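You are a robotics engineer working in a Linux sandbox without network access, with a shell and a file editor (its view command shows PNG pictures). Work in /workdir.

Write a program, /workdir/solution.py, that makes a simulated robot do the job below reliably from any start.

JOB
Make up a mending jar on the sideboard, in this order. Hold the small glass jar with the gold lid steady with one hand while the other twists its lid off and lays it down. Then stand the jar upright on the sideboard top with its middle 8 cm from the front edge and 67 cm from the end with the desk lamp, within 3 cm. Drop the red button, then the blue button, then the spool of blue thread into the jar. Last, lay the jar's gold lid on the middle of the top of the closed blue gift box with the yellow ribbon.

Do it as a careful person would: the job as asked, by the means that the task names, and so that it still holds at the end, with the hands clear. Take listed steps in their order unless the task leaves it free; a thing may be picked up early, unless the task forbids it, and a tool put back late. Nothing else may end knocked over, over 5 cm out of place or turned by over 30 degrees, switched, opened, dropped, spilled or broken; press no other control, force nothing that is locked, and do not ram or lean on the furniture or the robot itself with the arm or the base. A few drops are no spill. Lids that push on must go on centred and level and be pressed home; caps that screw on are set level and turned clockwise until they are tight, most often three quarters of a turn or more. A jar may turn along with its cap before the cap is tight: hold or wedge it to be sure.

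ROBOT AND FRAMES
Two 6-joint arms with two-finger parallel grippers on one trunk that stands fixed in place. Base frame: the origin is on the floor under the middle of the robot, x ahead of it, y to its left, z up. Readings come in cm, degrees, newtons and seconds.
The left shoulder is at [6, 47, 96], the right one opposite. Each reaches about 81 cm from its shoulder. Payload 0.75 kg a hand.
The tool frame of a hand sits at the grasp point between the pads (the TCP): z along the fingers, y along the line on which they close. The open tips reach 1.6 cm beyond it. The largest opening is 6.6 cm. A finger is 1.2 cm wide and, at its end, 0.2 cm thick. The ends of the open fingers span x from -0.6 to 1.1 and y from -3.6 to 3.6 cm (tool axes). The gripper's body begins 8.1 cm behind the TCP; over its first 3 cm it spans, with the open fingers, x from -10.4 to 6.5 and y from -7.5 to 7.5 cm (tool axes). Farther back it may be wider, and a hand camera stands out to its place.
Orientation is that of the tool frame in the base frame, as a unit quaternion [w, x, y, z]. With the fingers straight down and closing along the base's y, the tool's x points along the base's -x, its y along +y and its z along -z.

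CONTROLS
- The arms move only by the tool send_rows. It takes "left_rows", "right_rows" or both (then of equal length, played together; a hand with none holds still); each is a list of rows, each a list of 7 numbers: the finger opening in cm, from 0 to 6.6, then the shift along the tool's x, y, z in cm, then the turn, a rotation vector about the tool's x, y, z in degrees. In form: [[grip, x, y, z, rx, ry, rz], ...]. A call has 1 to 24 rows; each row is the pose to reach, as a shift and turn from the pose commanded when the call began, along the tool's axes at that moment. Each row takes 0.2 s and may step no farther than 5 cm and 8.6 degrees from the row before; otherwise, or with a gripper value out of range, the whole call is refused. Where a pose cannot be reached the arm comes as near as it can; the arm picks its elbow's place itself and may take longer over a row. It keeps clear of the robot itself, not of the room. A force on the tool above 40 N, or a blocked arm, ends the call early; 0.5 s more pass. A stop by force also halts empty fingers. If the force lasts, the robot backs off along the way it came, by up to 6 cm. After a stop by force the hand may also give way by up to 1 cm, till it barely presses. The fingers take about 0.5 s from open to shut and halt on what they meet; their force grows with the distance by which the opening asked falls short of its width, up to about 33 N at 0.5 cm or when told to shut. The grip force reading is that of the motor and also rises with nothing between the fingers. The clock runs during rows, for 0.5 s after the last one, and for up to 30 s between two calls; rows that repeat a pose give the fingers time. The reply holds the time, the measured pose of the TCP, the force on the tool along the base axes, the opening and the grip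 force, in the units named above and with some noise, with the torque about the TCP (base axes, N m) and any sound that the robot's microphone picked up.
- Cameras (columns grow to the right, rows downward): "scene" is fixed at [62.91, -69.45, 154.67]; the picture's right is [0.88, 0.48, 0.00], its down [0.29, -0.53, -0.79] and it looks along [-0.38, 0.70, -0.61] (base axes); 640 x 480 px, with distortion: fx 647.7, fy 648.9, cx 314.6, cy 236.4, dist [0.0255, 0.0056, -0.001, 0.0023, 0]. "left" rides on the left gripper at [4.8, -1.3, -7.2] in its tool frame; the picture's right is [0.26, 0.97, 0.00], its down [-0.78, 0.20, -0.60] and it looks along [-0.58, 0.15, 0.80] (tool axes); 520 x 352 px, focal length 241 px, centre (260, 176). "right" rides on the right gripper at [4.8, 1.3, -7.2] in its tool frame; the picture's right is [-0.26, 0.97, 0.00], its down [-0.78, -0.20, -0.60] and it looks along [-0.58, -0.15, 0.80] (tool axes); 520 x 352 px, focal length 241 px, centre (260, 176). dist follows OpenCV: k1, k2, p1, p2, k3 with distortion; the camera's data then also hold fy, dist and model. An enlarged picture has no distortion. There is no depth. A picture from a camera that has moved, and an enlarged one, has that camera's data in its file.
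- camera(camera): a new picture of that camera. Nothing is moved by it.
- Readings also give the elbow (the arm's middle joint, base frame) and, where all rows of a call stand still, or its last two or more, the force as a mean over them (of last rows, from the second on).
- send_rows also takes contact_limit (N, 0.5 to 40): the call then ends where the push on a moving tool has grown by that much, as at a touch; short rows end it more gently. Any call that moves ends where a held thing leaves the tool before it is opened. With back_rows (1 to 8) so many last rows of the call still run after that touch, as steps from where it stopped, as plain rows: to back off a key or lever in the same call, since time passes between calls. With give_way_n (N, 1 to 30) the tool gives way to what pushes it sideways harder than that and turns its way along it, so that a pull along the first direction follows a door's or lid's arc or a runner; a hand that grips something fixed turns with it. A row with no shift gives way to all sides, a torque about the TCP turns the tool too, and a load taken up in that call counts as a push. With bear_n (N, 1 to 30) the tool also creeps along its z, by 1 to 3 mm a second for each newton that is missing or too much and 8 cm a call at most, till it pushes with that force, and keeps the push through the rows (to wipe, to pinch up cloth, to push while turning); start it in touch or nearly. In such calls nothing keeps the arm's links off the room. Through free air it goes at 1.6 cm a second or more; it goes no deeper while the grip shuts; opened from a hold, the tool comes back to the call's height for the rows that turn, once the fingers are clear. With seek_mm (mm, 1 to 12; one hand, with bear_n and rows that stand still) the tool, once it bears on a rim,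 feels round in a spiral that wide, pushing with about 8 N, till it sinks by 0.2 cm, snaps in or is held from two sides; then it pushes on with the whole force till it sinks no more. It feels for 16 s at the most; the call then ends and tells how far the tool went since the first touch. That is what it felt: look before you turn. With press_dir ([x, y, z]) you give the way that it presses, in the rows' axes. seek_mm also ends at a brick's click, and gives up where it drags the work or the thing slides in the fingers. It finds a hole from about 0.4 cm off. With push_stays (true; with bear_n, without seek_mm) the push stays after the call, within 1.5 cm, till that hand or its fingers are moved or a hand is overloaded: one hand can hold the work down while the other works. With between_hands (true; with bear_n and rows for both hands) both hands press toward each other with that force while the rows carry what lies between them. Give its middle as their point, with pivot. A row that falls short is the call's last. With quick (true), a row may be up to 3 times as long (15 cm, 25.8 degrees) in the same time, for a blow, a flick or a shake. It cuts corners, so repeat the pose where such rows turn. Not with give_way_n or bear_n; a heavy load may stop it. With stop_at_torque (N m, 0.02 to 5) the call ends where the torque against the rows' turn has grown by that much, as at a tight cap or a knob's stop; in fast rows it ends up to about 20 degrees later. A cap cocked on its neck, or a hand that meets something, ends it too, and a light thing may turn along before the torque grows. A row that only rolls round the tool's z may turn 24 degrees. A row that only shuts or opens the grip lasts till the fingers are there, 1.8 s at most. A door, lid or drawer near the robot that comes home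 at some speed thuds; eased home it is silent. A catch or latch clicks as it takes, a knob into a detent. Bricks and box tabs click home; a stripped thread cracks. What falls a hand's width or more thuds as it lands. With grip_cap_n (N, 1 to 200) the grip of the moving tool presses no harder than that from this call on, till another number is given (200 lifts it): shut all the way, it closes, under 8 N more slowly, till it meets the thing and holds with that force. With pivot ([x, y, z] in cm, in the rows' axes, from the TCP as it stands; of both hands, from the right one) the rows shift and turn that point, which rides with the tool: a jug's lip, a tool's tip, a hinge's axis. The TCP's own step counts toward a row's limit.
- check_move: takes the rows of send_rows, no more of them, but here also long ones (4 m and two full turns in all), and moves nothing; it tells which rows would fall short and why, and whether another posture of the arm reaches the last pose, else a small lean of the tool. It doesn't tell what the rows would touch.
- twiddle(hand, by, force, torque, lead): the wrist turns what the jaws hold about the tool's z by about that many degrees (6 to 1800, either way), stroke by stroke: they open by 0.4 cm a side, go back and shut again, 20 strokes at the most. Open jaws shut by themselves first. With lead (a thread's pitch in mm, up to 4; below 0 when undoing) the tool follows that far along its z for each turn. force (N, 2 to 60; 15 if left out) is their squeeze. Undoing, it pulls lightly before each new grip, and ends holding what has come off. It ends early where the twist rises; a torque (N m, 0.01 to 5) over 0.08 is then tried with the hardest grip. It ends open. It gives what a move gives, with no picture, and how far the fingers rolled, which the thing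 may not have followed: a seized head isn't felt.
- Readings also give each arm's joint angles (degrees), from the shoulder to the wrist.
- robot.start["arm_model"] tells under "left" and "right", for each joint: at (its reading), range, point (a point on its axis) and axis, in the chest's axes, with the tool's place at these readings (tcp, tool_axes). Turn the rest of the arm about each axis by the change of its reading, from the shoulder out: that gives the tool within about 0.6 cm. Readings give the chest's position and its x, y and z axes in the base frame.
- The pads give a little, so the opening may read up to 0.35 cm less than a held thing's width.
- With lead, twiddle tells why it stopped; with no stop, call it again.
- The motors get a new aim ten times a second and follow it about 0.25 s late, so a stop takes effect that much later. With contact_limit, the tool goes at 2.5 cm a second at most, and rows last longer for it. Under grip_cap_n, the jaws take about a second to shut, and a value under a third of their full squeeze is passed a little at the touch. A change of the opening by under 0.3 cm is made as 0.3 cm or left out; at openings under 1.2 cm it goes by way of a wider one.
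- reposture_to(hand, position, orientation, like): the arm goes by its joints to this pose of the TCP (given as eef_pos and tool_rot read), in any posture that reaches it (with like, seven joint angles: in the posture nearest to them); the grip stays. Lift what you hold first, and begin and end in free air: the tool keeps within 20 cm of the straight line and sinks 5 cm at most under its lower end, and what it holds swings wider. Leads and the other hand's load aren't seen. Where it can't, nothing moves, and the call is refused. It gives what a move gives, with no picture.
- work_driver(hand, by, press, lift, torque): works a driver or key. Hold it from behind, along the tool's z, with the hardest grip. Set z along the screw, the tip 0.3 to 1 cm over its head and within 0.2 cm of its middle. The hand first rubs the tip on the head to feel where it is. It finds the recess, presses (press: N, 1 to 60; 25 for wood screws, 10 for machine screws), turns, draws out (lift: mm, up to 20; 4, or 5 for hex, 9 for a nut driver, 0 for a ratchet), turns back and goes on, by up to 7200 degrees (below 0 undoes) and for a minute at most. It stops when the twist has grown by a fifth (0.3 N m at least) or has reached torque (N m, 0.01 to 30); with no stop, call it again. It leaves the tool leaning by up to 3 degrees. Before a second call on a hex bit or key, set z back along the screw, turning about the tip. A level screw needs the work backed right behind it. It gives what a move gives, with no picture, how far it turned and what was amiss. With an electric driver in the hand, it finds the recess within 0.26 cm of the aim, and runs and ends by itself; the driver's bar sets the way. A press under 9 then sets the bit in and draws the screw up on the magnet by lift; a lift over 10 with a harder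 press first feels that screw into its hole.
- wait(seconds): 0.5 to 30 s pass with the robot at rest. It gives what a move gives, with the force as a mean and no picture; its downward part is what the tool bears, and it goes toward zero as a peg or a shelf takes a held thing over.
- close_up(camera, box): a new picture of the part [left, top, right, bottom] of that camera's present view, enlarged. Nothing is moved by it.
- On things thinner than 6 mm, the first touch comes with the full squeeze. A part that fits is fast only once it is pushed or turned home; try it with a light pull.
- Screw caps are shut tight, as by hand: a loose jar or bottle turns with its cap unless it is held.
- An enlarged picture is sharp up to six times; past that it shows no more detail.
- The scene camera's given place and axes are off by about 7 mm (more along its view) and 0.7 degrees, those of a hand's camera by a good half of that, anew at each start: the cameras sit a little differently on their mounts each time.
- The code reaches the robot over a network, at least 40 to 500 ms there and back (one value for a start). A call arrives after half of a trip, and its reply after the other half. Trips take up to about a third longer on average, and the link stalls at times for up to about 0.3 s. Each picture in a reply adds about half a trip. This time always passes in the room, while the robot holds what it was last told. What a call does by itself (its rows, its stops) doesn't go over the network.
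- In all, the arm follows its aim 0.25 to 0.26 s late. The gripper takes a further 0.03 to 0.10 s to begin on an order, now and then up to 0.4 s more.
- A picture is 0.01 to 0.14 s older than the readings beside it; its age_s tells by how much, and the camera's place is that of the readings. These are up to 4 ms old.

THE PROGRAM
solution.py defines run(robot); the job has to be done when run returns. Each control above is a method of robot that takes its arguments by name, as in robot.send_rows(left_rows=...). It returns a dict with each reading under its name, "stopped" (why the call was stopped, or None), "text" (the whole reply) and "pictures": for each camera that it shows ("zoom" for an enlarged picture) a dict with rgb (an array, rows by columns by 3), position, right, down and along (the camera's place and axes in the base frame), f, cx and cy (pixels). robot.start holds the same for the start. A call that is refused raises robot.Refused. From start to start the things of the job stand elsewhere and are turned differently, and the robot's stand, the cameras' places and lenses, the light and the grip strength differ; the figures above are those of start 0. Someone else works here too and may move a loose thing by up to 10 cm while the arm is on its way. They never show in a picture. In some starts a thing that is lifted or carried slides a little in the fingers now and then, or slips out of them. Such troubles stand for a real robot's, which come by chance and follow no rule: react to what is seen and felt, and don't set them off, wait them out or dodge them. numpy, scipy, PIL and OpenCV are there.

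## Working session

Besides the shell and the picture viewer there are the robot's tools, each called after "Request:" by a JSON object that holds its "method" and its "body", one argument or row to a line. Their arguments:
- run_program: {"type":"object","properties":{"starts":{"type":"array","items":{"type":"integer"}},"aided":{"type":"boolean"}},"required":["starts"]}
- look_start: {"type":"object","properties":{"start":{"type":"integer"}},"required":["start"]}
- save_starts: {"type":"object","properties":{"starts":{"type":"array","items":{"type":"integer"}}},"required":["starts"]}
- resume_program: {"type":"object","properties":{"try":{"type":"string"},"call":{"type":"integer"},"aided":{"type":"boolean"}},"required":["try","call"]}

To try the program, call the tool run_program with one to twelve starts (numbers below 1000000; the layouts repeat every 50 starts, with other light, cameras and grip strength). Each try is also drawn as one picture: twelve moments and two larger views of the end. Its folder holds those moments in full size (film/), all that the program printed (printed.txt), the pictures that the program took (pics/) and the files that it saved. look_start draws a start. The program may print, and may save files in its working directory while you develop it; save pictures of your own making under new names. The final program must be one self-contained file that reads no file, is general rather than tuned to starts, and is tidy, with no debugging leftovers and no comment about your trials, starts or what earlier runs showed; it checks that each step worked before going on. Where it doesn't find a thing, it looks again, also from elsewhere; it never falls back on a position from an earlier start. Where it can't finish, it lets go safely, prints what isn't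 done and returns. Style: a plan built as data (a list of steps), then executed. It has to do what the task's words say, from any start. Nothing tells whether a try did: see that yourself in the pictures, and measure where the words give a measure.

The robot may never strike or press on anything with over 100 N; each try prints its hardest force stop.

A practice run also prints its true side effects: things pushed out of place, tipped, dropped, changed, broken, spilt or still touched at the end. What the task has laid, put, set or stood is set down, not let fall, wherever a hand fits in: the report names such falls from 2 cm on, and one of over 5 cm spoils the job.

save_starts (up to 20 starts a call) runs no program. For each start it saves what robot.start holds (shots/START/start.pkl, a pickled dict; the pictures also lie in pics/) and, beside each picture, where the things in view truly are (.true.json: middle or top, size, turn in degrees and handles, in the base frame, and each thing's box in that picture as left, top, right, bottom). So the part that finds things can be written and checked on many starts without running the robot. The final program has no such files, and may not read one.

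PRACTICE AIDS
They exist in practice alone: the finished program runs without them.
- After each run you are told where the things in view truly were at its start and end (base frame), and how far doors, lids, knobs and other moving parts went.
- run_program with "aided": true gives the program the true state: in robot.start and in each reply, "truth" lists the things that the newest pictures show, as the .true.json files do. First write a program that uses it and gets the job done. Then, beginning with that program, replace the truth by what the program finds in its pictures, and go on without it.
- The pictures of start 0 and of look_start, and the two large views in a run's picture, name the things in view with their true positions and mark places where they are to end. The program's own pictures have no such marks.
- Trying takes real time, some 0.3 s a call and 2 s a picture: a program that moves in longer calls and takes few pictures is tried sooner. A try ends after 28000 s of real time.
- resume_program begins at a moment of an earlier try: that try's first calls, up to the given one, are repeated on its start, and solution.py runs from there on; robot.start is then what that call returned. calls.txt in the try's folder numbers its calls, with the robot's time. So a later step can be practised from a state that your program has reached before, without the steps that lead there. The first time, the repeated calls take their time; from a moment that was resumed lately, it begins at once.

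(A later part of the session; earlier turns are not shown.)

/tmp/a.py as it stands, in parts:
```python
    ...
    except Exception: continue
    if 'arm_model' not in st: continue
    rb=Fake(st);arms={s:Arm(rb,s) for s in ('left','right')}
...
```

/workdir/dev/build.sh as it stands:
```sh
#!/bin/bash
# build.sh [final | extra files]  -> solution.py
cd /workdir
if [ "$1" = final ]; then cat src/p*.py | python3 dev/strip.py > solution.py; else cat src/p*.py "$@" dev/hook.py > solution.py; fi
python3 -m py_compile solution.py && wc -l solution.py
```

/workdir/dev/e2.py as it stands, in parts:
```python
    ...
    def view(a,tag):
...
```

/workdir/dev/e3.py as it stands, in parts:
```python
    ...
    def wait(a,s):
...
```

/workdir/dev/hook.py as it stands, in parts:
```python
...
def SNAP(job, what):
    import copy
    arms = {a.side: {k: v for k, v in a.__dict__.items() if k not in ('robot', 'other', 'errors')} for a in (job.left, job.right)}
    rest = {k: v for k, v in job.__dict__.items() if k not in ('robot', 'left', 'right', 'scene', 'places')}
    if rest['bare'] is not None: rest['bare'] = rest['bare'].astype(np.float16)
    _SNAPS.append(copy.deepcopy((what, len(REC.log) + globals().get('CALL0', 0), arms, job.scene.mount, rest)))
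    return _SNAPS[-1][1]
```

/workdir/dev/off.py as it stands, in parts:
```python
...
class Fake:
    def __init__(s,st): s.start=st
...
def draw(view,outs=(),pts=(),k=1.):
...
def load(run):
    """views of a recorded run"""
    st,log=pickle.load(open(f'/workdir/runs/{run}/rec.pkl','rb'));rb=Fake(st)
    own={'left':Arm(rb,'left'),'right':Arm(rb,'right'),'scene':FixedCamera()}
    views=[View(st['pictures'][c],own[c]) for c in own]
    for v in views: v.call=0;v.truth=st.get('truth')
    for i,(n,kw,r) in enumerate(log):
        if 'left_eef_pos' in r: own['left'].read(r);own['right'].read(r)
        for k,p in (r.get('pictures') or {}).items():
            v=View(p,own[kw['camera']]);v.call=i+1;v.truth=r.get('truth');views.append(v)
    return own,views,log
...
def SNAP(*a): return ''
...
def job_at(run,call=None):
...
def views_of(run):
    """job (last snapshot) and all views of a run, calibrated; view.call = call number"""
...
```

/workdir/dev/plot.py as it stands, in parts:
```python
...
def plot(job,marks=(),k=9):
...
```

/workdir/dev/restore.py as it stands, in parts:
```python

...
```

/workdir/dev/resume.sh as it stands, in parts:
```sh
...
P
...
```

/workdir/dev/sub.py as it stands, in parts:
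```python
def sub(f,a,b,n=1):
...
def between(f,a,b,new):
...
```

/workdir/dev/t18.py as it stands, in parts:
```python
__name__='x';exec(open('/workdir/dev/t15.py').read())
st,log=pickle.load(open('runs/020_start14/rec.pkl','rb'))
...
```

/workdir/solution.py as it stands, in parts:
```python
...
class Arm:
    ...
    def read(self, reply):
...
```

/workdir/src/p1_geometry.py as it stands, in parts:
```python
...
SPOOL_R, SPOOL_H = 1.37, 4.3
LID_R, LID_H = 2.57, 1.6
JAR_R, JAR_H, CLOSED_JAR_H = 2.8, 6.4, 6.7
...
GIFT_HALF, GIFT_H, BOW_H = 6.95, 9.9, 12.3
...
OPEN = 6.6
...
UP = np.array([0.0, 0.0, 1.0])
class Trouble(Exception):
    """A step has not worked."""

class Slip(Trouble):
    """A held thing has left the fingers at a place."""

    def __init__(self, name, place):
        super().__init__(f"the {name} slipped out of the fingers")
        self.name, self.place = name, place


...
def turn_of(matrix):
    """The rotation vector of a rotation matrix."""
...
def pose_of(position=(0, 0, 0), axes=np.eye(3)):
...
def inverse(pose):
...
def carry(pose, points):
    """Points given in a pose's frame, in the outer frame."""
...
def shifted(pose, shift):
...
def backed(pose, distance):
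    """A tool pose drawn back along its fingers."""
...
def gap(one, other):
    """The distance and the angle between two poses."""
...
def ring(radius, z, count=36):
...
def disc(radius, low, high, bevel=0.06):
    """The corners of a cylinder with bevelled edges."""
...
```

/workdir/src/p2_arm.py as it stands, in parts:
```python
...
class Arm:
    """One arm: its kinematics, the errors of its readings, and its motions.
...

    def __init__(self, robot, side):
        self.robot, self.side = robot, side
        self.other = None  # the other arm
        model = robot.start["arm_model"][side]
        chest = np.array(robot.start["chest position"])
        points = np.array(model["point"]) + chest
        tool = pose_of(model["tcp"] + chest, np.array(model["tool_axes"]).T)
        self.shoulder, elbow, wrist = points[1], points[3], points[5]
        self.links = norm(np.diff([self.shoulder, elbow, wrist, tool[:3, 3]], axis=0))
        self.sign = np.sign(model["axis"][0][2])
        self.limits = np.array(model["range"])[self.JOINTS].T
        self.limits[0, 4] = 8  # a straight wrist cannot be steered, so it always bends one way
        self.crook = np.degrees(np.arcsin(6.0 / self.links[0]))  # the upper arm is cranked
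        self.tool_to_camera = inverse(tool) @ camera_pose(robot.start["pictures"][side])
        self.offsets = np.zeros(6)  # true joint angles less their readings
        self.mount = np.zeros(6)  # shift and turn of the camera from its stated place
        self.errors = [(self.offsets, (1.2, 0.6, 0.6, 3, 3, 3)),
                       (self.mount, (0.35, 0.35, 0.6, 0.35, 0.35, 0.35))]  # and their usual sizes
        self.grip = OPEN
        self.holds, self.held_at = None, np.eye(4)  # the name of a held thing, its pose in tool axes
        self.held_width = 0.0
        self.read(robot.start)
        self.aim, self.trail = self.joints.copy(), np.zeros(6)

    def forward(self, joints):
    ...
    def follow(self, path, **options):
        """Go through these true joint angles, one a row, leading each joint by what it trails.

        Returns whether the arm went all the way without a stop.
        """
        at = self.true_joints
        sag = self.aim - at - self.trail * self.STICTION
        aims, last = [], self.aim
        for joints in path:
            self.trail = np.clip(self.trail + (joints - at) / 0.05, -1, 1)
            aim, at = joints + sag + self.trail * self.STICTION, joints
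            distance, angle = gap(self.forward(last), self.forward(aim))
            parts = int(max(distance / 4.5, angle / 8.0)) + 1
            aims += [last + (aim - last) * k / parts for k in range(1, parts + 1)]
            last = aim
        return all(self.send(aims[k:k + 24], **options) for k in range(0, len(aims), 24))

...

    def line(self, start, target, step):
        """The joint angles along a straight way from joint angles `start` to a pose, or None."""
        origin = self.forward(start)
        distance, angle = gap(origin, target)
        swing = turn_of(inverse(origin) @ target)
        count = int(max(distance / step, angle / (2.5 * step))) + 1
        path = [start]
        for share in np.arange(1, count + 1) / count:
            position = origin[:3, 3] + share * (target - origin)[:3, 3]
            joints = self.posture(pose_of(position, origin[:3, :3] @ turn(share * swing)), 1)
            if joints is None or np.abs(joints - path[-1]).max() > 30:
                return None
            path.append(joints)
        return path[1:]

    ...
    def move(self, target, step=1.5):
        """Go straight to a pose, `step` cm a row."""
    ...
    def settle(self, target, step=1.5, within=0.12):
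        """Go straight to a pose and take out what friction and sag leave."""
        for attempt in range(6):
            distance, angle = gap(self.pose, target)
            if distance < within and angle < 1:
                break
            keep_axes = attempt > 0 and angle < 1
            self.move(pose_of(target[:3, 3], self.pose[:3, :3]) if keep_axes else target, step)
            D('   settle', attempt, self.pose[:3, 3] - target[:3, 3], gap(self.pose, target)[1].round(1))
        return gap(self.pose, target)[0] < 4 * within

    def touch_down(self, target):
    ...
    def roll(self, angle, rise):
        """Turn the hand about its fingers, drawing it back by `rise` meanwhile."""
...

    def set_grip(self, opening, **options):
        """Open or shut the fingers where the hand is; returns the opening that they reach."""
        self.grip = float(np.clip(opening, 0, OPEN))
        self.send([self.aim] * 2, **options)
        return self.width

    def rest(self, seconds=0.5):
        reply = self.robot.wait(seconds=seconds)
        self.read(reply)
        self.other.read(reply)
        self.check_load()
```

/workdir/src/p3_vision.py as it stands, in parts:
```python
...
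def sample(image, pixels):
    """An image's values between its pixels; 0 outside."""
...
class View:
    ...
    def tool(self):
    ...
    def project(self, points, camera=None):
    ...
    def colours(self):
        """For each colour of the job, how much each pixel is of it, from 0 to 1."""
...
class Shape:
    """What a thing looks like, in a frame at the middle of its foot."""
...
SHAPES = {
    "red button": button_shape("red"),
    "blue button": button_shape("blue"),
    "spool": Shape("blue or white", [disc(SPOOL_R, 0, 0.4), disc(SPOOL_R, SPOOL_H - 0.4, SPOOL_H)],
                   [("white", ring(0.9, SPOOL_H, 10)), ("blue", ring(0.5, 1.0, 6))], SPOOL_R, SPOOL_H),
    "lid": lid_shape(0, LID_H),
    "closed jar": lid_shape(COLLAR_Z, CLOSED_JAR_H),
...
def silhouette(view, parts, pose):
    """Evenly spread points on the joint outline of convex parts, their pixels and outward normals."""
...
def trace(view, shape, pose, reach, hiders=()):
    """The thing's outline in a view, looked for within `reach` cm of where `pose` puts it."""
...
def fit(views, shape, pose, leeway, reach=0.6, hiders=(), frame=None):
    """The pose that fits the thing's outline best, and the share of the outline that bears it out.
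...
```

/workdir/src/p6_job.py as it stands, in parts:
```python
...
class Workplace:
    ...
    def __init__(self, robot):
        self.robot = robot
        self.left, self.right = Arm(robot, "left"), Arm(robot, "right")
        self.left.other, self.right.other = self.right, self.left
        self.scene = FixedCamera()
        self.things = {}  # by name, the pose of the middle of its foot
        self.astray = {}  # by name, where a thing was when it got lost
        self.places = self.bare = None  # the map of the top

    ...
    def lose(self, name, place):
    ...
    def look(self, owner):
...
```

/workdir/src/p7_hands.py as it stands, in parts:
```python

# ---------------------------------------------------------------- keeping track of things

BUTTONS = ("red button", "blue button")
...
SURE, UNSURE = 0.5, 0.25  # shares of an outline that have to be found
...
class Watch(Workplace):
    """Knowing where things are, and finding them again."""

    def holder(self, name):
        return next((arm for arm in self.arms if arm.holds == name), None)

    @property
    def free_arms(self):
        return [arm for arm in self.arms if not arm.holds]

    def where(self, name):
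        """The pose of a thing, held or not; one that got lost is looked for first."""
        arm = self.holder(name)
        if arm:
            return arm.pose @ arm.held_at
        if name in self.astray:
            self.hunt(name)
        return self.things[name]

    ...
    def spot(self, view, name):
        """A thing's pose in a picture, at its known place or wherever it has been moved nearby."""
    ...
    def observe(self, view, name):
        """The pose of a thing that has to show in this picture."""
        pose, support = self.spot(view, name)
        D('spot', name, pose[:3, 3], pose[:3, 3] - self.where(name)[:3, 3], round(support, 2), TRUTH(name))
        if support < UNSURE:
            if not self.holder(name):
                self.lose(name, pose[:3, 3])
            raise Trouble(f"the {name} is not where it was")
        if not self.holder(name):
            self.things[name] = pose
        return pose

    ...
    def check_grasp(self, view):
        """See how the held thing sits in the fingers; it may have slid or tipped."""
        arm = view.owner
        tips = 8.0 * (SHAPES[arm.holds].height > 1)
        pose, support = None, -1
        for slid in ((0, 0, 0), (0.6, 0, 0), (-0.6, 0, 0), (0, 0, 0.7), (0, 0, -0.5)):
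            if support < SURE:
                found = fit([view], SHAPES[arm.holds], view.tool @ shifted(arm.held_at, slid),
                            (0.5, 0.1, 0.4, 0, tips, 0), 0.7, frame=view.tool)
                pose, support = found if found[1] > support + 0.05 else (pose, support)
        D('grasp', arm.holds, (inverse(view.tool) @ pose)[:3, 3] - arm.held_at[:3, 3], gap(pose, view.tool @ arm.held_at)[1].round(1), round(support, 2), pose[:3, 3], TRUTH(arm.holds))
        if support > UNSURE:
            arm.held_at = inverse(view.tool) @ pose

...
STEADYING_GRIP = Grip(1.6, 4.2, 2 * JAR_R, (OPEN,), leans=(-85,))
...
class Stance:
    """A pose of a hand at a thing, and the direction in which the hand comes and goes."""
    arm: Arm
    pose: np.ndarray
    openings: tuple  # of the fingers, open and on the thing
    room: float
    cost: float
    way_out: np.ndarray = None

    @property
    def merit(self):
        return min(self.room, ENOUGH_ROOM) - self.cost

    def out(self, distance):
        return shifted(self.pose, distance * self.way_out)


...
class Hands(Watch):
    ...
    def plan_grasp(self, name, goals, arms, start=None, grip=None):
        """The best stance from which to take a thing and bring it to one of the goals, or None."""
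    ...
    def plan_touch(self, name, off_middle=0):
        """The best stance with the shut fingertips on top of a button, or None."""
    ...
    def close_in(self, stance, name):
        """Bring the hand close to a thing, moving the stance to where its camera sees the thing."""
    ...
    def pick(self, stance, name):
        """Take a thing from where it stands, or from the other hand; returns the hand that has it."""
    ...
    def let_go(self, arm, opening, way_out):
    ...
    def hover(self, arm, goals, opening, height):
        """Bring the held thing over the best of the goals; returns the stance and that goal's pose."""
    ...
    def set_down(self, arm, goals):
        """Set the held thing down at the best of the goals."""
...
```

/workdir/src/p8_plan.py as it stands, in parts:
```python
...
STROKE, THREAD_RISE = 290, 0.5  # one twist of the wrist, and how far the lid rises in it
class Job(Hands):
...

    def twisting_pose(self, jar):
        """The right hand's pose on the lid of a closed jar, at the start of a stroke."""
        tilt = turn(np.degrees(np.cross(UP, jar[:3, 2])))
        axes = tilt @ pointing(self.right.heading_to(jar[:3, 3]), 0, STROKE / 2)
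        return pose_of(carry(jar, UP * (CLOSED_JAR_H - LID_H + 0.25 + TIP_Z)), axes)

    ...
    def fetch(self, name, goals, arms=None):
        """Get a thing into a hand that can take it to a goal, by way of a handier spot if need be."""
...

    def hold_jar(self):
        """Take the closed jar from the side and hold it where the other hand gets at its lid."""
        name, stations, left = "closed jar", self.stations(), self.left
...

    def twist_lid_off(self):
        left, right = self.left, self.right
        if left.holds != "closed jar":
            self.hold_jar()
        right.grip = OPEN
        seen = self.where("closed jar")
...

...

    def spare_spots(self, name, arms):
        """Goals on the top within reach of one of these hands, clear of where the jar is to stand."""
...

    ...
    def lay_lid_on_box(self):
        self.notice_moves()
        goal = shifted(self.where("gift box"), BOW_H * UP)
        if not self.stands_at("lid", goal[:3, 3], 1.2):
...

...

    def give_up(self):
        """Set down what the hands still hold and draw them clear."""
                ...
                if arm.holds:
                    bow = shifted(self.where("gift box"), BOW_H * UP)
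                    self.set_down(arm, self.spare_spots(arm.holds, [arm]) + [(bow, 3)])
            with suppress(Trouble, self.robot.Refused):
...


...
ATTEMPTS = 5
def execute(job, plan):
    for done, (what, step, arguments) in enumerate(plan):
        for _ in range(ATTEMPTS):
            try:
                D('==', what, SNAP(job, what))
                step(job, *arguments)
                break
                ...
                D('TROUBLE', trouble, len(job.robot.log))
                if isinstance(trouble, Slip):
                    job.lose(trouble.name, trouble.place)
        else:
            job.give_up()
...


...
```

```bash
cd /workdir && sed -i "s/if 'arm_model' not in st: continue/if 'arm_model' not in st or 'left' not in st['pictures']: continue/" /tmp/a.py && python3 /tmp/a.py
```

```text
97.9 30.9 -11.1 16.6 0 021_start62 3 right False
59.3 37.5 -9.5 13.4 0 024_start67 3 right False
57.5 37.8 -9.4 13.2 0 020_start13 1 left False
55.6 38.3 -9.3 13.0 0 021_start56 3 right False
55.6 38.3 -9.3 13.0 0 021_start56 1 left False
55.2 38.6 -9.3 13.0 0 020_start13 3 right False
40.8 43.0 -8.4 11.2 0 024_start70 3 right False
33.1 48.1 -8.2 10.5 0 024_start75 1 left False
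32.1 48.7 -8.1 10.3 0 024_start70 1 left False
29.9 44.0 -4.3 8.4 0 020_start27 110 right False
28.9 50.5 -7.8 9.7 0 024_start69 1 left False
28.7 50.7 -7.8 9.7 0 021_start62 1 left False
27.5 51.5 -7.7 9.4 0 020_start8 1 left False
26.5 52.0 -7.6 9.2 0 024_start74 1 left False
26.3 49.3 -6.7 8.5 9 021_start66 94 right False
25.7 49.7 -4.5 8.5 4 021_start60 147 left False
24.9 49.7 -2.5 8.2 7 020_start13 74 right False
24.5 53.4 -7.3 8.8 0 024_start79 1 left False
24.2 49.1 -2.4 7.8 4 021_start14 79 right False
23.9 51.1 -4.4 8.1 5 020_start3 134 right False
23.8 48.9 4.6 -7.7 10 024_start79 76 right True
22.5 55.0 -7.1 8.4 0 020_start14 1 left False
22.5 55.0 -7.1 8.4 0 021_start14 1 left False
22.3 57.7 -4.5 8.8 5 021_start65 141 left False
22.2 48.7 -3.6 7.1 7 020_start22 253 left False
22.2 55.2 -7.1 8.3 0 020_start3 1 left False
21.6 49.3 -3.6 7.0 7 021_start60 252 left False
20.6 54.9 -6.9 7.7 0 020_start27 1 left False
3198 [ 1.48  7.58 13.97 19.49]
```

```bash
cd /workdir && cat dev/sub.py && cat > /tmp/e.py <<'E'
import sys; sys.path.insert(0,'/workdir/dev')
from sub import *
sub('a','''            parts = int(max(distance / 4.5, angle / 8.0)) + 1
''','''            elbow_pace = max(0.1 * (last[2] - 28), 1.5)  # haste in a stretched arm reads as a force
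            parts = int(max(distance / 4.5, angle / 8.0, abs(aim - last)[2] / elbow_pace)) + 1
''')
E
python3 /tmp/e.py && cat > dev/x_stop.py <<'E'

PLAN = PLAN[:5]
E
dev/resume.sh 024_start69 78 dev/x_stop.py
```

```text
def sub(f,a,b,n=1):
    f='/workdir/src/'+{'g':'p1_geometry','a':'p2_arm','v':'p3_vision','r':'p4_room','s':'p5_survey','j':'p6_job','h':'p7_hands','p':'p8_plan'}.get(f,f)+'.py'
    s=open(f).read(); assert a in s,(f,a); open(f,'w').write(s.replace(a,b,n))
def between(f,a,b,new):
    f='/workdir/src/'+{'g':'p1_geometry','a':'p2_arm','v':'p3_vision','r':'p4_room','s':'p5_survey','j':'p6_job','h':'p7_hands','p':'p8_plan'}.get(f,f)+'.py'
    s=open(f).read(); i=s.index(a); k=s.index(b,i+1) if b else len(s); open(f,'w').write(s[:i]+new+s[k:])
1883 solution.py
```

Request:
{"method": "resume_program", "body": {
  "try": "024_start69",
  "call": 78,
  "aided": true
}}

```text
start 69: the program ran to its end; ended at 213 s after 52 calls; force stops 0; side effects: none; picture: runs/025_start69/film.png
truly, at the start (base frame, cm): small honey jar middle [50.0, 13.0, 95.5], turned -90.0 degrees; coat button middle [46.9, -12.3, 80.2], turned 89.0 degrees; jar small top [50.0, 13.0, 92.7], turned -90.0 degrees; coat button middle [49.5, -0.1, 80.2], turned 13.0 degrees; thread spool middle [35.4, 0.7, 82.1], turned 30.0 degrees; small honey jar lid middle [50.0, 13.0, 98.2], turned -90.0 degrees; gift box lid middle [50.0, 13.0, 89.7], turned -90.0 degrees; fifty pence till key middle [46.0, -46.4, 93.4], slid to -0.0 (shut 0.0, open 0.4); one pound fifty till key middle [46.0, -52.0, 93.4], slid to -0.0 (shut 0.0, open 0.4); twenty pence till key middle [46.0, -40.8, 93.4], slid to -0.0 (shut 0.0, open 0.4); clear till key middle [46.0,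 -57.6, 93.4], slid to -0.0 (shut 0.0, open 0.4); cash till key middle [46.0, -63.2, 93.4], slid to -0.0 (shut 0.0, open 0.4); shop till middle [53.0, -52.0, 90.2], turned -90.0 degrees; till drawer middle [47.6, -52.0, 83.2], slid to 0.0 (shut 0.0, open 15.0); coin middle [39.0, -28.0, 80.1], turned -90.0 degrees; gift box middle [50.0, 13.0, 84.8], turned -90.0 degrees
truly, at the end (base frame, cm): small honey jar middle [41.7, -1.5, 83.2], turned -71.0 degrees; sideboard top top [54.8, -4.0, 80.0], turned -90.0 degrees; coat button middle [46.9, -12.3, 80.2], turned 89.0 degrees; jar small top [41.7, -1.5, 80.4], turned -71.0 degrees; coat button middle [49.5, -0.1, 80.2], turned 13.0 degrees; thread spool middle [35.4, 0.7, 82.1], turned 30.0 degrees; small honey jar lid middle [46.8, -19.6, 80.8], turned 67.0 degrees; gift box lid middle [50.0, 13.0, 89.7], turned -90.0 degrees; coin middle [41.0, -16.0, 80.1], turned -90.0 degrees; cash box key middle [53.9, -13.1, 83.6], turned to 0.0 degrees (shut 0.0, open 90.0); coin middle [39.0, -20.0, 80.1], turned -90.0 degrees; gift box middle [50.0, 13.0, 84.8], turned -90.0 degrees; coin middle [41.0, -24.0, 80.1], turned -90.0 degrees; cash box lid middle [62.8, -13.0, 87.6], turned to -0.0 degrees (shut 0.0, open 105.0); cash box middle [63.0, -13.0, 82.6], turned -90.0 degrees; top sideboard drawer middle [48.2, -4.0, 63.0], slid to 0.0 (shut 0.0, open 30.8)
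truly, parts that move: fifty pence till key slides from 0 (shut) to 4 (open) mm: -0 at the start, -0 to -0 on the way, -0 at the end; one pound fifty till key slides from 0 (shut) to 4 (open) mm: -0 at the start, -0 to -0 on the way, -0 at the end; twenty pence till key slides from 0 (shut) to 4 (open) mm: -0 at the start, -0 to -0 on the way, -0 at the end; clear till key slides from 0 (shut) to 4 (open) mm: -0 at the start, -0 to -0 on the way, -0 at the end; cash till key slides from 0 (shut) to 4 (open) mm: -0 at the start, -0 to -0 on the way, -0 at the end; till drawer slides from 0 (shut) to 150 (open) mm: 0 at the start, 0 to 0 on the way, 0 at the end; desk lamp switch slides from 0 (shut) to 2 (open) mm: -0 at the start, -0 to -0 on the way, -0 at the end; cash box key turns from 0 (shut) to 90 (open) degrees: 0 at the start, 0 to 0 on the way, 0 at the end
```

```bash
cd /workdir && ls runs/024_start79 && cat dev/replay.py
```

```text
calls.txt
dbg.txt
film
film.png
pics
printed.txt
rec.pkl
snaps.pkl
solution.py
# replay the survey of a recorded run offline: job = resurvey(run)
class Replay:
    class Refused(Exception): pass
    def __init__(s,run):
        s.start,s.log=pickle.load(open(f'/workdir/runs/{run}/rec.pkl','rb'));s.k=0
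    def camera(s,camera):
        while s.log[s.k][0]!='camera': s.k+=1
        s.k+=1
        for a in s.job.arms: a.read(s.log[s.k-2][2] if 'left_eef_pos' in s.log[s.k-2][2] else s.log[s.k-3][2])
        return s.log[s.k-1][2]
def resurvey(run):
    rb=Replay(run);job=rb.job=Job(rb);job.travel=lambda *a:None
    for a in job.arms: a.move=a.rest=lambda *a:None
    job.survey();return job
```

```bash
cd /workdir && cat > dev/grasps.py <<'E'
# replay runs with their own solution.py and dump the check_grasp inputs -> runs/RUN/grasps.pkl
import sys,pickle,os,io,contextlib
for run in sys.argv[1:]:
    run=run.rstrip('/').split('/')[-1]
    st,log=pickle.load(open(f'/workdir/runs/{run}/rec.pkl','rb'))
    if 'left' not in st['pictures']: continue
    ns={};exec(compile(open(f'/workdir/runs/{run}/solution.py').read(),'s','exec'),ns)
    class R:
        start=st
        class Refused(Exception): pass
        k=0
        def __getattr__(s,name):
            def g(**kw):
                n,_,r=log[R.k];assert n==name,(R.k,n,name);R.k+=1;return r
            return g
    out=[];old=ns['Watch'].check_grasp
    def cg(self,view):
        a=view.owner;before=a.held_at.copy();old(self,view);out.append((R.k,a.holds,before,a.held_at.copy()))
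    ns['Watch'].check_grasp=cg
    os.chdir('/tmp')
    with contextlib.redirect_stdout(io.StringIO()): ns['run'](R())
    pickle.dump(out,open(f'/workdir/runs/{run}/grasps.pkl','wb'));print(run,len(out),R.k,len(log),flush=True)
E
(ls -d runs/02[01]_* | xargs python3 dev/grasps.py > /tmp/g1.txt 2>&1 &) ; ls -d runs/024_* | grep -v 'start7[56]' | xargs python3 dev/grasps.py; sleep 120; cat /tmp/g1.txt
```

```text
024_start67 12 196 258
024_start69 16 303 303
024_start70 14 235 235
024_start71 6 140 278
024_start74 14 243 281
024_start78 3 81 284
024_start79 2 97 97
020_start13 14 244 244
020_start14 6 117 117
020_start22 11 195 271
020_start27 5 111 284
020_start3 16 272 272
```

```bash
cd /workdir && sleep 100; cat /tmp/g1.txt | tail -8; cat > /tmp/a.py <<'E'
exec(open('/workdir/dev/off.py').read())
D=lambda *a:None
data=[]
for f in sorted(glob.glob('runs/*/grasps.pkl')):
    run=f.split('/')[1];job,views=views_of(run);by={v.call:v for v in views}
    for k,name,before,after in pickle.load(open(f,'rb')):
        v=by[k];shape=SHAPES[name];lee=(0.5,0.1,0.4,0,8.0*(shape.height>1),0)
        if not v.on_hand: continue
        res=[fit([v],shape,v.tool@before,lee,reach,frame=v.tool) for reach in (0.15,0.7)]
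        d=gap(res[0][0],res[1][0])
        data.append((run,k,name,res[0][1],res[1][1],d[0],d[1],gap(v.tool@before,res[1][0])[0]))
print(len(data))
for n in SHAPES:
    s=[d[4] for d in data if d[2]==n]
    if s: print(n,len(s),np.percentile(s,[0,10,50,90]))
for d in data:
    if d[5]>0.25 or d[4]<0.45: print(*[round(x,2) if isinstance(x,float) else x for x in d])
E
python3 /tmp/a.py
```

```text
020_start22 11 195 271
020_start27 5 111 284
020_start3 16 272 272
020_start8 3 76 245
021_start14 6 147 228
021_start54 14 242 242
021_start56 5 124 292
021_start60 16 267 267
163
red button 18 [0.62 0.62 0.67 0.74]
blue button 18 [0.4  0.46 0.64 0.72]
spool 17 [0.41 0.44 0.49 0.61]
lid 50 [0.4  0.55 0.72 0.77]
closed jar 34 [0.   0.46 0.64 0.86]
jar 26 [0.5  0.53 0.68 0.76]
020_start13 205 spool 0.46 0.45 0.0 0.02 0.0
020_start13 232 lid 0.42 0.42 0.0 0.0 0.05
020_start22 165 blue button 0.42 0.42 0.0 0.0 0.12
020_start22 194 spool 0.45 0.45 0.34 6.51 0.11
020_start3 259 lid 0.45 0.4 0.33 0.54 0.33
020_start8 54 closed jar 0.47 0.43 0.03 0.21 0.06
021_start54 203 spool 0.47 0.53 0.29 4.31 0.3
021_start60 201 spool 0.38 0.49 0.42 1.64 0.11
024_start67 191 spool 0.44 0.45 0.01 0.17 0.03
024_start69 193 blue button 0.4 0.4 0.0 0.0 0.1
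024_start69 217 spool 0.42 0.42 1.24 5.57 1.3
024_start69 221 spool 0.47 0.41 0.01 0.15 0.13
024_start79 58 closed jar 0.0 0.0 0.0 0.0 0.0
024_start79 61 closed jar 0.02 0.02 0.01 0.11 0.03
```

```bash
cd /workdir && grep 'grasp spool' runs/024_start69/dbg.txt; cat > /tmp/a.py <<'E'
exec(open('/workdir/dev/off.py').read())
D=lambda *a:None
ims=[]
for run,call in (('024_start69',217),('020_start22',194),('021_start60',201),('020_start3',259),('024_start69',193),('020_start13',232)):
    job,views=views_of(run);by={v.call:v for v in views}
    for k,name,before,after in pickle.load(open(f'runs/{run}/grasps.pkl','rb')):
        if k!=call: continue
        v=by[k];shape=SHAPES[name];lee=(0.5,0.1,0.4,0,8.0*(shape.height>1),0)
        res=[fit([v],shape,v.tool@before,lee,reach,frame=v.tool) for reach in (0.15,0.7)]
        o=trace(v,shape,res[1][0],0.1)
        ims.append(draw(v,[o],[silhouette(v,shape.parts,res[0][0])[1]]))
cv2.imwrite('pics/m.png',np.vstack([np.hstack(ims[:3]),np.hstack(ims[3:])]))
E
python3 /tmp/a.py
```

```text
grasp spool [-0.7   0.21  1.06] 0.9 0.41 [35.7   0.23 81.38] [([35.3, 0.7], 82.1, 1)]
grasp spool [0.07 0.   0.11] 7.1 0.41 [41.38 -1.03 87.78] [([41.0, -0.6], 88.6, 2)]
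```

View /workdir/pics/m.png

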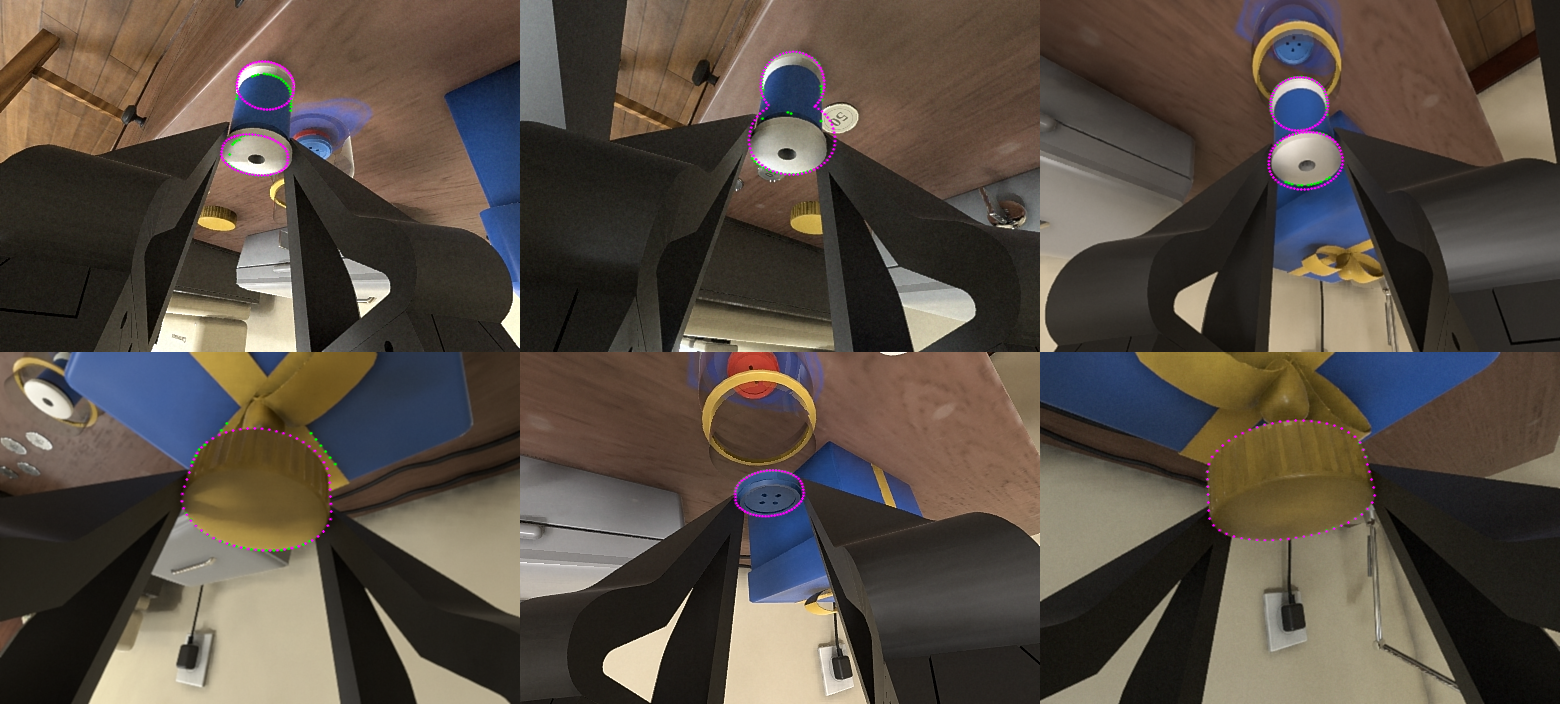

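```bash
cd /workdir && cat > /tmp/a.py <<'E'
exec(open('/workdir/dev/off.py').read())
D=lambda *a:None
items=[]
for f in sorted(glob.glob('runs/*/grasps.pkl')):
    run=f.split('/')[1];G=[g for g in pickle.load(open(f,'rb')) if g[1]=='spool']
    if not G: continue
    job,views=views_of(run);by={v.call:v for v in views}
    items+=[(run,by[k],G[0][2]) for k,name,before,after in G if by[k].on_hand]
for r in (1.05,1.1,1.15,1.2,1.25,1.3):
    sh=replace(SHAPES['spool'],parts=SHAPES['spool'].parts[:2]+[np.r_[ring(r,0.4),ring(r,SPOOL_H-0.4)]])
    lee=(0.5,0.1,0.4,0,8.0,0)
    R=np.array([[ (lambda p,s:(s,gap(p,v.tool@b)[0]))(*fit([v],sh,v.tool@b,lee,reach,frame=v.tool)) for reach in (.15,.7)] for run,v,b in items])
    print(r,R.mean(0).ravel(),R[:,:,0].min(0),R[:,:,1].max(0))
    if r==1.2: print(R[:,1].T)
E
python3 /tmp/a.py
```

```text
1.05 [0.52 0.28 0.53 0.24] [0.38 0.38] [0.42 0.42]
1.1 [0.54 0.24 0.54 0.23] [0.43 0.4 ] [0.36 0.33]
1.15 [0.56 0.22 0.57 0.2 ] [0.45 0.44] [0.35 0.31]
1.2 [0.59 0.16 0.6  0.16] [0.43 0.44] [0.33 0.33]
[[0.63 0.49 0.62 0.75 0.55 0.7  0.56 0.7  0.65 0.67 0.44 0.63 0.49 0.73 0.58 0.57 0.55 0.59 0.51 0.7  0.6 ]
 [0.2  0.2  0.13 0.33 0.32 0.01 0.05 0.1  0.02 0.1  0.14 0.2  0.19 0.05 0.09 0.11 0.08 0.24 0.27 0.24 0.24]]
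1.25 [0.58 0.16 0.6  0.16] [0.42 0.41] [0.33 0.33]
1.3 [0.58 0.18 0.6  0.2 ] [0.42 0.39] [0.32 0.32]
```

```bash
cd /workdir && grep -h 'left the tool' runs/*/dbg.txt runs/*/calls.txt runs/*/printed.txt | cut -c1-260 | head -5; ls runs | grep -E '^0(09|10)'; python3 - <<'E'
import pickle,glob
for f in sorted(glob.glob('/workdir/runs/*/rec.pkl')):
    st,log=pickle.load(open(f,'rb'))
    for i,(n,kw,r) in enumerate(log):
        if 'left the tool' in (r.get('stopped') or ''):
            print(f,i+1,r['stopped'],r['left_width'],r['left_gripper_force'],r['left_eef_pos'],[x for x in r['text'].split('\n') if 'sound' in x])
            for n,kw,r in log[i-4:i+3]: print('    ',n,r.get('time_s'),r.get('left_width'),r.get('left_gripper_force'),r.get('left_eef_pos'))
E
```

```text
STOP 69 send_rows stopped in row 6 (left hand): the held thing left the tool; the commanded pose is now the measured one
STOP 3 send_rows stopped in row 5 (left hand): the held thing left the tool; the commanded pose is now the measured one
116.5 [48.71, 9.23, 99.03] 0.0 25.1 [([33.4, 10.4, 82.7], 115)] stopped in row 5 (left hand): the held thing left the tool; the commanded pose is now the measured one
009_start0
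010_start0
/workdir/runs/009_start0/rec.pkl 69 stopped in row 6 (left hand): the held thing left the tool; the commanded pose is now the measured one 0.0 25.7 [42.85, 0.39, 97.42] []
     send_rows 100.0 5.36 32.7 [48.63, 13.31, 96.44]
     wait 101.1 5.36 33.1 [48.66, 13.29, 96.5]
     camera None None None None
     camera None None None None
     send_rows 104.2 0.0 25.7 [42.85, 0.39, 97.42]
/workdir/runs/010_start0/rec.pkl 3 stopped in row 5 (left hand): the held thing left the tool; the commanded pose is now the measured one 0.0 25.1 [48.71, 9.23, 99.03] []
     send_rows 114.0 5.36 33.0 [48.62, 11.31, 98.66]
     send_rows 116.5 0.0 25.1 [48.71, 9.23, 99.03]
```

```bash
cd /workdir && grep -n 'follow(\|\.move(\|\.settle(\|\.send(\|\.roll(' src/*.py | cut -c1-170
```

```text
src/p2_arm.py:127:    def follow(self, path, **options):
src/p2_arm.py:143:        return all(self.send(aims[k:k + 24], **options) for k in range(0, len(aims), 24))
src/p2_arm.py:193:        return self.follow(path)
src/p2_arm.py:202:            self.move(pose_of(target[:3, 3], self.pose[:3, :3]) if keep_axes else target, step)
src/p2_arm.py:208:        self.settle(shifted(target, 0.5 * UP), 0.7)
src/p2_arm.py:211:            self.move(below, 0.3)
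src/p2_arm.py:214:                self.send([self.aim + 0.7 * (self.true_joints - self.solve(below))])
src/p2_arm.py:221:        return self.follow(list(takewhile(lambda joints: joints is not None, path)))
src/p2_arm.py:226:        self.send([self.aim] * 2, **options)
src/p3_vision.py:272:        edges = np.roll(hull, -1, axis=0) - hull
src/p5_survey.py:87:        seen = np.isfinite(change) & (np.roll(wood, -inward, axis=1) > 0.5)
src/p6_job.py:78:        arm.settle(shifted(start, ways[best]), 0.7, within=0.5)
src/p6_job.py:97:        if not arm.follow(way):
src/p6_job.py:134:            arm.move(shifted(arm.pose, out * (16 / norm(out) - 1) + UP), 3)
src/p7_hands.py:321:        arm.follow(arm.line(arm.solve(pressed), shifted(pressed, shift), 0.5) or [])
src/p7_hands.py:336:            arm.settle(stance.out(distance), within=0.12 * distance)
src/p7_hands.py:345:                arm.move(stance.out(FAR_LOOK))
src/p7_hands.py:357:            arm.settle(stance.pose, 0.7)
src/p7_hands.py:379:        arm.move(shifted(start, NEAR_LOOK * way_out), 0.8)
src/p7_hands.py:380:        arm.move(arm.drawn_in(shifted(start, FAR_LOOK * way_out), 58))
src/p7_hands.py:391:        arm.settle(shifted(stance.pose, height * UP), within=0.4)
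src/p8_plan.py:122:            right.settle(backed(self.twisting_pose(seen), distance), within=0.4)
src/p8_plan.py:124:        right.settle(self.twisting_pose(seen), 0.7)
src/p8_plan.py:127:        off = abs(width - 2 * LID_R) < 0.5 and right.roll(-STROKE, THREAD_RISE) and self.lid_comes_away()
src/p8_plan.py:133:        right.settle(backed(right.pose, 2), within=0.5)
src/p8_plan.py:139:        self.right.move(backed(start, 1.8), 0.3)
src/p8_plan.py:143:        self.right.move(start, 0.5)
src/p8_plan.py:160:                right.move(right.drawn_in(shifted(right.pose, 3 * UP), 57.5))
src/p8_plan.py:216:        arm.settle(shifted(target, 0.8 * UP), 0.7)
src/p8_plan.py:217:        arm.settle(shifted(target, UP * (jar[2, 3] + JAR_H + 0.4 - tips)), 0.7)
```

```bash
cd /workdir && cat dev/restore.py && python3 - <<'E'
import pickle,glob
n=0
for f in sorted(glob.glob('/workdir/runs/02*/rec.pkl')):
    st,log=pickle.load(open(f,'rb'))
    for i,(nm,kw,r) in enumerate(log):
        if 'out of reach' in r['text'] or ('commanded pose is now' in r['text'] and not r['stopped']): print(f,i+1,[l for l in r['text'].split('\n') if 'out of reach' in l or 'commanded' in l][0][:200])
E
cat > /tmp/e.py <<'E'
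import sys; sys.path.insert(0,'/workdir/dev')
from sub import *
between('g','class Slip(Trouble):','# ------------','')
sub('v','''    "spool": Shape("blue or white", [disc(SPOOL_R, 0, 0.4), disc(SPOOL_R, SPOOL_H - 0.4, SPOOL_H)],
''','''    "spool": Shape("blue or white",
                   [disc(SPOOL_R, 0, 0.4), disc(1.22, 0.3, SPOOL_H - 0.3), disc(SPOOL_R, SPOOL_H - 0.4, SPOOL_H)],
''')
sub('a','''    def __init__(self, robot, side):
        self.robot, self.side = robot, side
''','''    def __init__(self, robot, side, on_slip):
        self.robot, self.side = robot, side
        self.on_slip = on_slip  # is told which thing has left the fingers, and where
''')
between('a','    def follow(self','        at = self.true_joints','''    def follow(self, path):
        """Go through these true joint angles, one a row, leading each joint by what it trails."""
''')
between('a','        return all(self.send(aims[k:k + 24]','    def line(self','''        for first in range(0, len(aims), 24):
            self.send(aims[first:first + 24])

    def send(self, aims):
        """Send a row for each of these aims of the joints; a stop on the way is a Trouble."""
        origin = inverse(self.forward(self.aim))
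        steps = [origin @ self.forward(aim) for aim in aims]
        rows = [[float(v) for v in (self.grip, *step[:3, 3], *turn_of(step))] for step in steps]
        reply = self.robot.send_rows(**{self.side + "_rows": rows})
        self.read(reply)
        self.other.read(reply)
        self.aim = aims[-1]
        short = "out of reach" in reply["text"] or gap(self.forward(self.aim), self.forward(self.joints))[0] > 5
        if short or "commanded pose is now" in reply["text"]:
            self.aim, self.trail = self.joints.copy(), np.zeros(6)
        self.check_load()
        self.other.check_load()
        if short or reply["stopped"]:
            raise Trouble(f"the {self.side} hand was stopped on its way")

    def check_load(self):
        """Tell from the fingers' opening whether the held thing has slid or slipped out."""
        if not self.holds or abs(self.width - self.held_width) < 0.35:
            return
        name = self.holds
        self.read(self.robot.wait(seconds=1.0))
        if self.width > self.held_width / 2:
            self.held_width = self.width
            raise Trouble(f"the {name} has slid in the fingers")
        self.holds = None
        self.on_slip(name, (self.pose @ self.held_at)[:3, 3])
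        raise Trouble(f"the {name} has slipped out of the fingers")

''')
sub('a','''        return self.follow(path)

''','''        self.follow(path)

''')
sub('a','''        return gap(self.pose, target)[0] < 4 * within
''','')
sub('a','''        return self.follow(list(takewhile''','''        self.follow(list(takewhile''')
sub('a','def set_grip(self, opening, **options):','def set_grip(self, opening):')
sub('a','self.send([self.aim] * 2, **options)','self.send([self.aim] * 2)')
sub('a','''    def rest(self, seconds=0.5):
        reply = self.robot.wait(seconds=seconds)
''','''    def rest(self):
        reply = self.robot.wait(seconds=0.5)
''')
sub('j','Arm(robot, "left"), Arm(robot, "right")','Arm(robot, "left", self.lose), Arm(robot, "right", self.lose)')
sub('j','''        if not arm.follow(way):
            raise Trouble(f"the {arm.side} hand was stopped on its way")
''','''        arm.follow(way)
''')
sub('h','''        if not self.holder(name):
            self.things[name] = pose
        return pose
''','''        if not holder:
            self.things[name] = pose
        elif gap(pose, self.where(name))[0] > 1.2:
            holder.held_at = inverse(holder.pose) @ pose
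        return pose
''')
sub('h','''        pose, support = self.spot(view, name)
        D('spot\'''','''        holder, (pose, support) = self.holder(name), self.spot(view, name)
        D('spot\'''')
sub('h','''            if not self.holder(name):
                self.lose(name, pose[:3, 3])''','''            if not holder:
                self.lose(name, pose[:3, 3])''')
between('h','        arm = view.owner\n        tips =',"        D('grasp'",'''        arm, shape = view.owner, SHAPES[view.owner.holds]
        leeway = (0.5, 0.1, 0.4, 0, 8.0 * (shape.height > 1), 0)
        sinking = np.arange(0.7, 0.55 * shape.height, 0.7)[:, None] * view.tool[2, :3] * [-1, 0, -1]
        slides = [(0, 0, 0), (0.6, 0, 0), (-0.6, 0, 0), (0, 0, -0.5), *sinking]
        pose, support = fit([view], shape, view.tool @ arm.held_at, leeway, 0.2, frame=view.tool)
        for slid in slides:
            found = fit([view], shape, view.tool @ shifted(arm.held_at, slid), leeway, 0.7, frame=view.tool)
            pose, support = found if found[1] > support + 0.08 else (pose, support)
            if support > SURE:
                break
''')
sub('h','''    room: float
    cost: float
    way_out''','''    room: float = 0.0
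    cost: float = 0.0
    way_out''')
between('p','    def hold_jar(self):','    def spare_spots(','''    def jar_sits_well(self):
        """Whether the left hand has the closed jar by its body, squarely and clear of the lid."""
        hand = inverse(self.left.held_at)
        return self.left.holds == "closed jar" and hand[2, 3] < 3.5 and abs(hand[2, 2] + 0.1) < 0.22

    def hold_jar(self):
        """Take the closed jar from the side and hold it where the other hand gets at its lid."""
        name, stations, left = "closed jar", self.stations(), self.left
        if left.holds and not self.jar_sits_well():
            self.set_down(left, [(self.bow, 0)])
        if not left.holds:
            stance = self.plan_grasp(name, stations, [left], grip=STEADYING_GRIP)
            if stance is None:
                self.hover(self.fetch(name, stations, [self.right]), stations, OPEN, 0)
                stance = self.plan_grasp(name, stations, [left], grip=STEADYING_GRIP)
            if stance is None:
                raise Trouble("the left hand cannot get at the jar")
            self.pick(stance, name)
        if self.jar_sits_well():
            self.hover(left, stations, OPEN, 0)
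            self.check_grasp(self.look(left))
        if not self.jar_sits_well():
            raise Trouble("the jar has slid in the fingers")

    def twist_lid_off(self):
        left, right = self.left, self.right
        if self.holder("jar") or "jar" in self.things or "jar" in self.astray:
            return
        if not self.jar_sits_well():
            self.hold_jar()
        jar = self.where("closed jar")
        stance = Stance(right, self.twisting_pose(jar), (OPEN,), way_out=jar[:3, 2])
        jar = self.close_in(stance, "closed jar")
        try:
            right.settle(stance.pose, 0.7)
            lid_at = inverse(right.pose) @ jar @ pose_of(UP * (CLOSED_JAR_H - LID_H))
            width = right.set_grip(0)
            if abs(width - 2 * LID_R) > 0.4:
                raise Trouble("the fingers have missed the lid")
            right.roll(-STROKE, THREAD_RISE)
            self.try_lid()
        except Trouble:
            self.let_go(right, OPEN, stance.way_out)
            raise
        left.holds = "jar"
        right.holds, right.held_at, right.held_width = "lid", lid_at, width
        right.settle(backed(right.pose, 2), within=0.5)
        self.check_grasp(self.look(right))

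    def try_lid(self):
        """Pull lightly at the lid and feel whether the jar stays behind."""
        start, jar = self.right.pose, self.left.pose
        self.right.move(backed(start, 1.8), 0.3)
        D('apart', (self.right.pose - start)[2, 3], (self.left.pose - jar)[2, 3])
        if (self.right.pose - start)[2, 3] - (self.left.pose - jar)[2, 3] < 0.8:
            self.right.move(start, 0.5)
            raise Trouble("the lid is still on")

''')
sub('p','''    def twisting_pose(self''','''    @property
    def bow(self):
        return shifted(self.where("gift box"), BOW_H * UP)

    def twisting_pose(self''')
sub('p','''        left, right = self.left, self.right
        if right.holds:
            stance = self.plan_release''','''        left, right = self.left, self.right
        self.twist_lid_off()
        if right.holds:
            stance = self.plan_release''')
sub('p','goal = shifted(self.where("gift box"), BOW_H * UP)','goal = self.bow')
sub('p','''                    bow = shifted(self.where("gift box"), BOW_H * UP)
''','')
sub('p','[(bow, 3)]','[(self.bow, 3)]')
sub('p','''    def give_up(self):''','''    def take_stock(self):
        """After a trouble, see what the hands hold and how; a lid may have fallen back onto its jar."""
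        for arm in self.arms:
            if arm.holds:
                view = self.look(arm)
                if arm.holds == "jar" and "lid" in self.astray:
                    top = carry(self.where("jar"), ring(1.5, CLOSED_JAR_H))
                    if sample(view.colours["gold or glare"], view.project(top)).mean() > 0.7:
                        arm.holds = "closed jar"
                        del self.astray["lid"]
                self.check_grasp(view)

    def give_up(self):''')
sub('p','''        for _ in range(ATTEMPTS):
            try:
                D('==', what, SNAP(job, what))
''','''        for attempt in range(ATTEMPTS):
            try:
                D('==', what, SNAP(job, what))
                if attempt:
                    job.take_stock()
''')
sub('p','''                if isinstance(trouble, Slip):
                    job.lose(trouble.name, trouble.place)
''','')
E
python3 /tmp/e.py && sed -i "s/if k not in ('robot', 'other', 'errors')/if k not in ('robot', 'other', 'errors', 'on_slip')/" dev/hook.py && sed -i "s/Arm(rb,'left')/Arm(rb,'left',None)/; s/Arm(rb,'right')/Arm(rb,'right',None)/" dev/off.py && dev/build.sh
```

```text
def restore(robot, snap):
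    what, call, arms, mount, rest = snap
    job = Job.__new__(Job); job.__dict__.update(rest); job.robot = robot
    for side, d in arms.items():
        a = Arm.__new__(Arm); a.__dict__.update(d); a.robot = robot; setattr(job, side, a)
        a.errors = [(a.offsets, (1.2, 0.6, 0.6, 3, 3, 3)), (a.mount, (0.35, 0.35, 0.6, 0.35, 0.35, 0.35))]
    job.left.other, job.right.other = job.right, job.left
    job.scene = FixedCamera(); job.scene.mount[:] = mount
    if job.bare is not None:
        job.bare = job.bare.astype(np.float32); job.places = grid(np.arange(-2, 44, MAP_STEP), np.arange(-140, 0, MAP_STEP), 0)
    return job
1896 solution.py
```

```bash
cd /workdir && sed -i "s/a.robot = robot; setattr/a.robot = robot; a.on_slip = job.lose; setattr/" dev/restore.py && cat > /tmp/a.py <<'E'
exec(open('/workdir/dev/off.py').read())
exec(open('/workdir/dev/plot.py').read())
job=job_at('024_start75',130)
print({k:v[:3,3] for k,v in job.things.items()})
def show(s): return s and (s.arm.side,s.pose[:3,3],s.pose[:3,2],s.pose[:3,1],round(s.room,2),round(s.cost,2),s.way_out)
jar=job.things['jar']
for name in BUTTONS:
    goals=[(shifted(jar,UP*(JAR_H+1.6)),0)]
    t=time.time();print(name,'with jar',show(job.plan_grasp(name,goals,job.arms)),time.time()-t)
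    t=time.time();print('  touch',show(job.plan_touch(name)),time.time()-t)
    del job.things['jar']
    for a in job.arms: print(name,'no jar',show(job.plan_grasp(name,goals,[a])))
    job.things['jar']=jar
cv2.imwrite('pics/m.png',plot(job))
E
python3 /tmp/a.py
```

```text
{'gift box': array([49.63, 12.76, 80.  ]), 'red button': array([48.23,  1.56, 80.  ]), 'spool': array([ 40.52, -11.03,  80.  ]), 'blue button': array([49.32, -3.64, 80.  ]), 'corner': array([33.76, 65.16, 80.  ]), 'cash box': array([ 62.68, -13.26,  80.  ]), 'lid': array([ 44.43, -24.87,  80.  ]), 'jar': array([41.64, -1.73, 80.  ])}
red button with jar None 1.16367506980896
  touch ('right', array([49.16,  0.95, 82.03]), array([ 0.13,  0.46, -0.88]), array([0.12, 0.87, 0.47]), np.float64(1.57), np.float64(0.35), array([-0.13, -0.46,  0.88])) 1.5887324810028076
red button no jar ('left', array([47.81,  1.4 , 81.6 ]), array([ 0.74,  0.27, -0.62]), array([-0.34,  0.94,  0.  ]), np.float64(1.13), np.float64(1.45), array([-0.74, -0.27,  0.62]))
red button no jar ('right', array([48.12,  1.37, 81.75]), array([ 0.26,  0.46, -0.85]), array([-0.87,  0.5 ,  0.  ]), np.float64(1.5), np.float64(0.26), array([-0.26, -0.46,  0.85]))
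blue button with jar ('right', array([49.4 , -3.61, 81.69]), array([ 0.2 ,  0.05, -0.98]), array([-0.26,  0.97,  0.  ]), np.float64(0.82), np.float64(0.78), array([-0.2 , -0.05,  0.98])) 1.187291145324707
  touch ('right', array([49.36, -3.81, 82.23]), array([ 0.26,  0.27, -0.93]), array([-0.76,  0.64, -0.03]), np.float64(1.61), np.float64(0.01), array([-0.26, -0.27,  0.93])) 1.6828372478485107
blue button no jar ('left', array([49.04, -3.61, 81.74]), array([ 0.59, -0.05, -0.81]), array([0.09, 1.  , 0.  ]), np.float64(1.19), np.float64(1.36), array([-0.59,  0.05,  0.81]))
blue button no jar ('right', array([49.24, -3.71, 81.75]), array([ 0.29,  0.29, -0.91]), array([-0.71,  0.71,  0.  ]), np.float64(1.59), np.float64(0.18), array([-0.29, -0.29,  0.91]))
```

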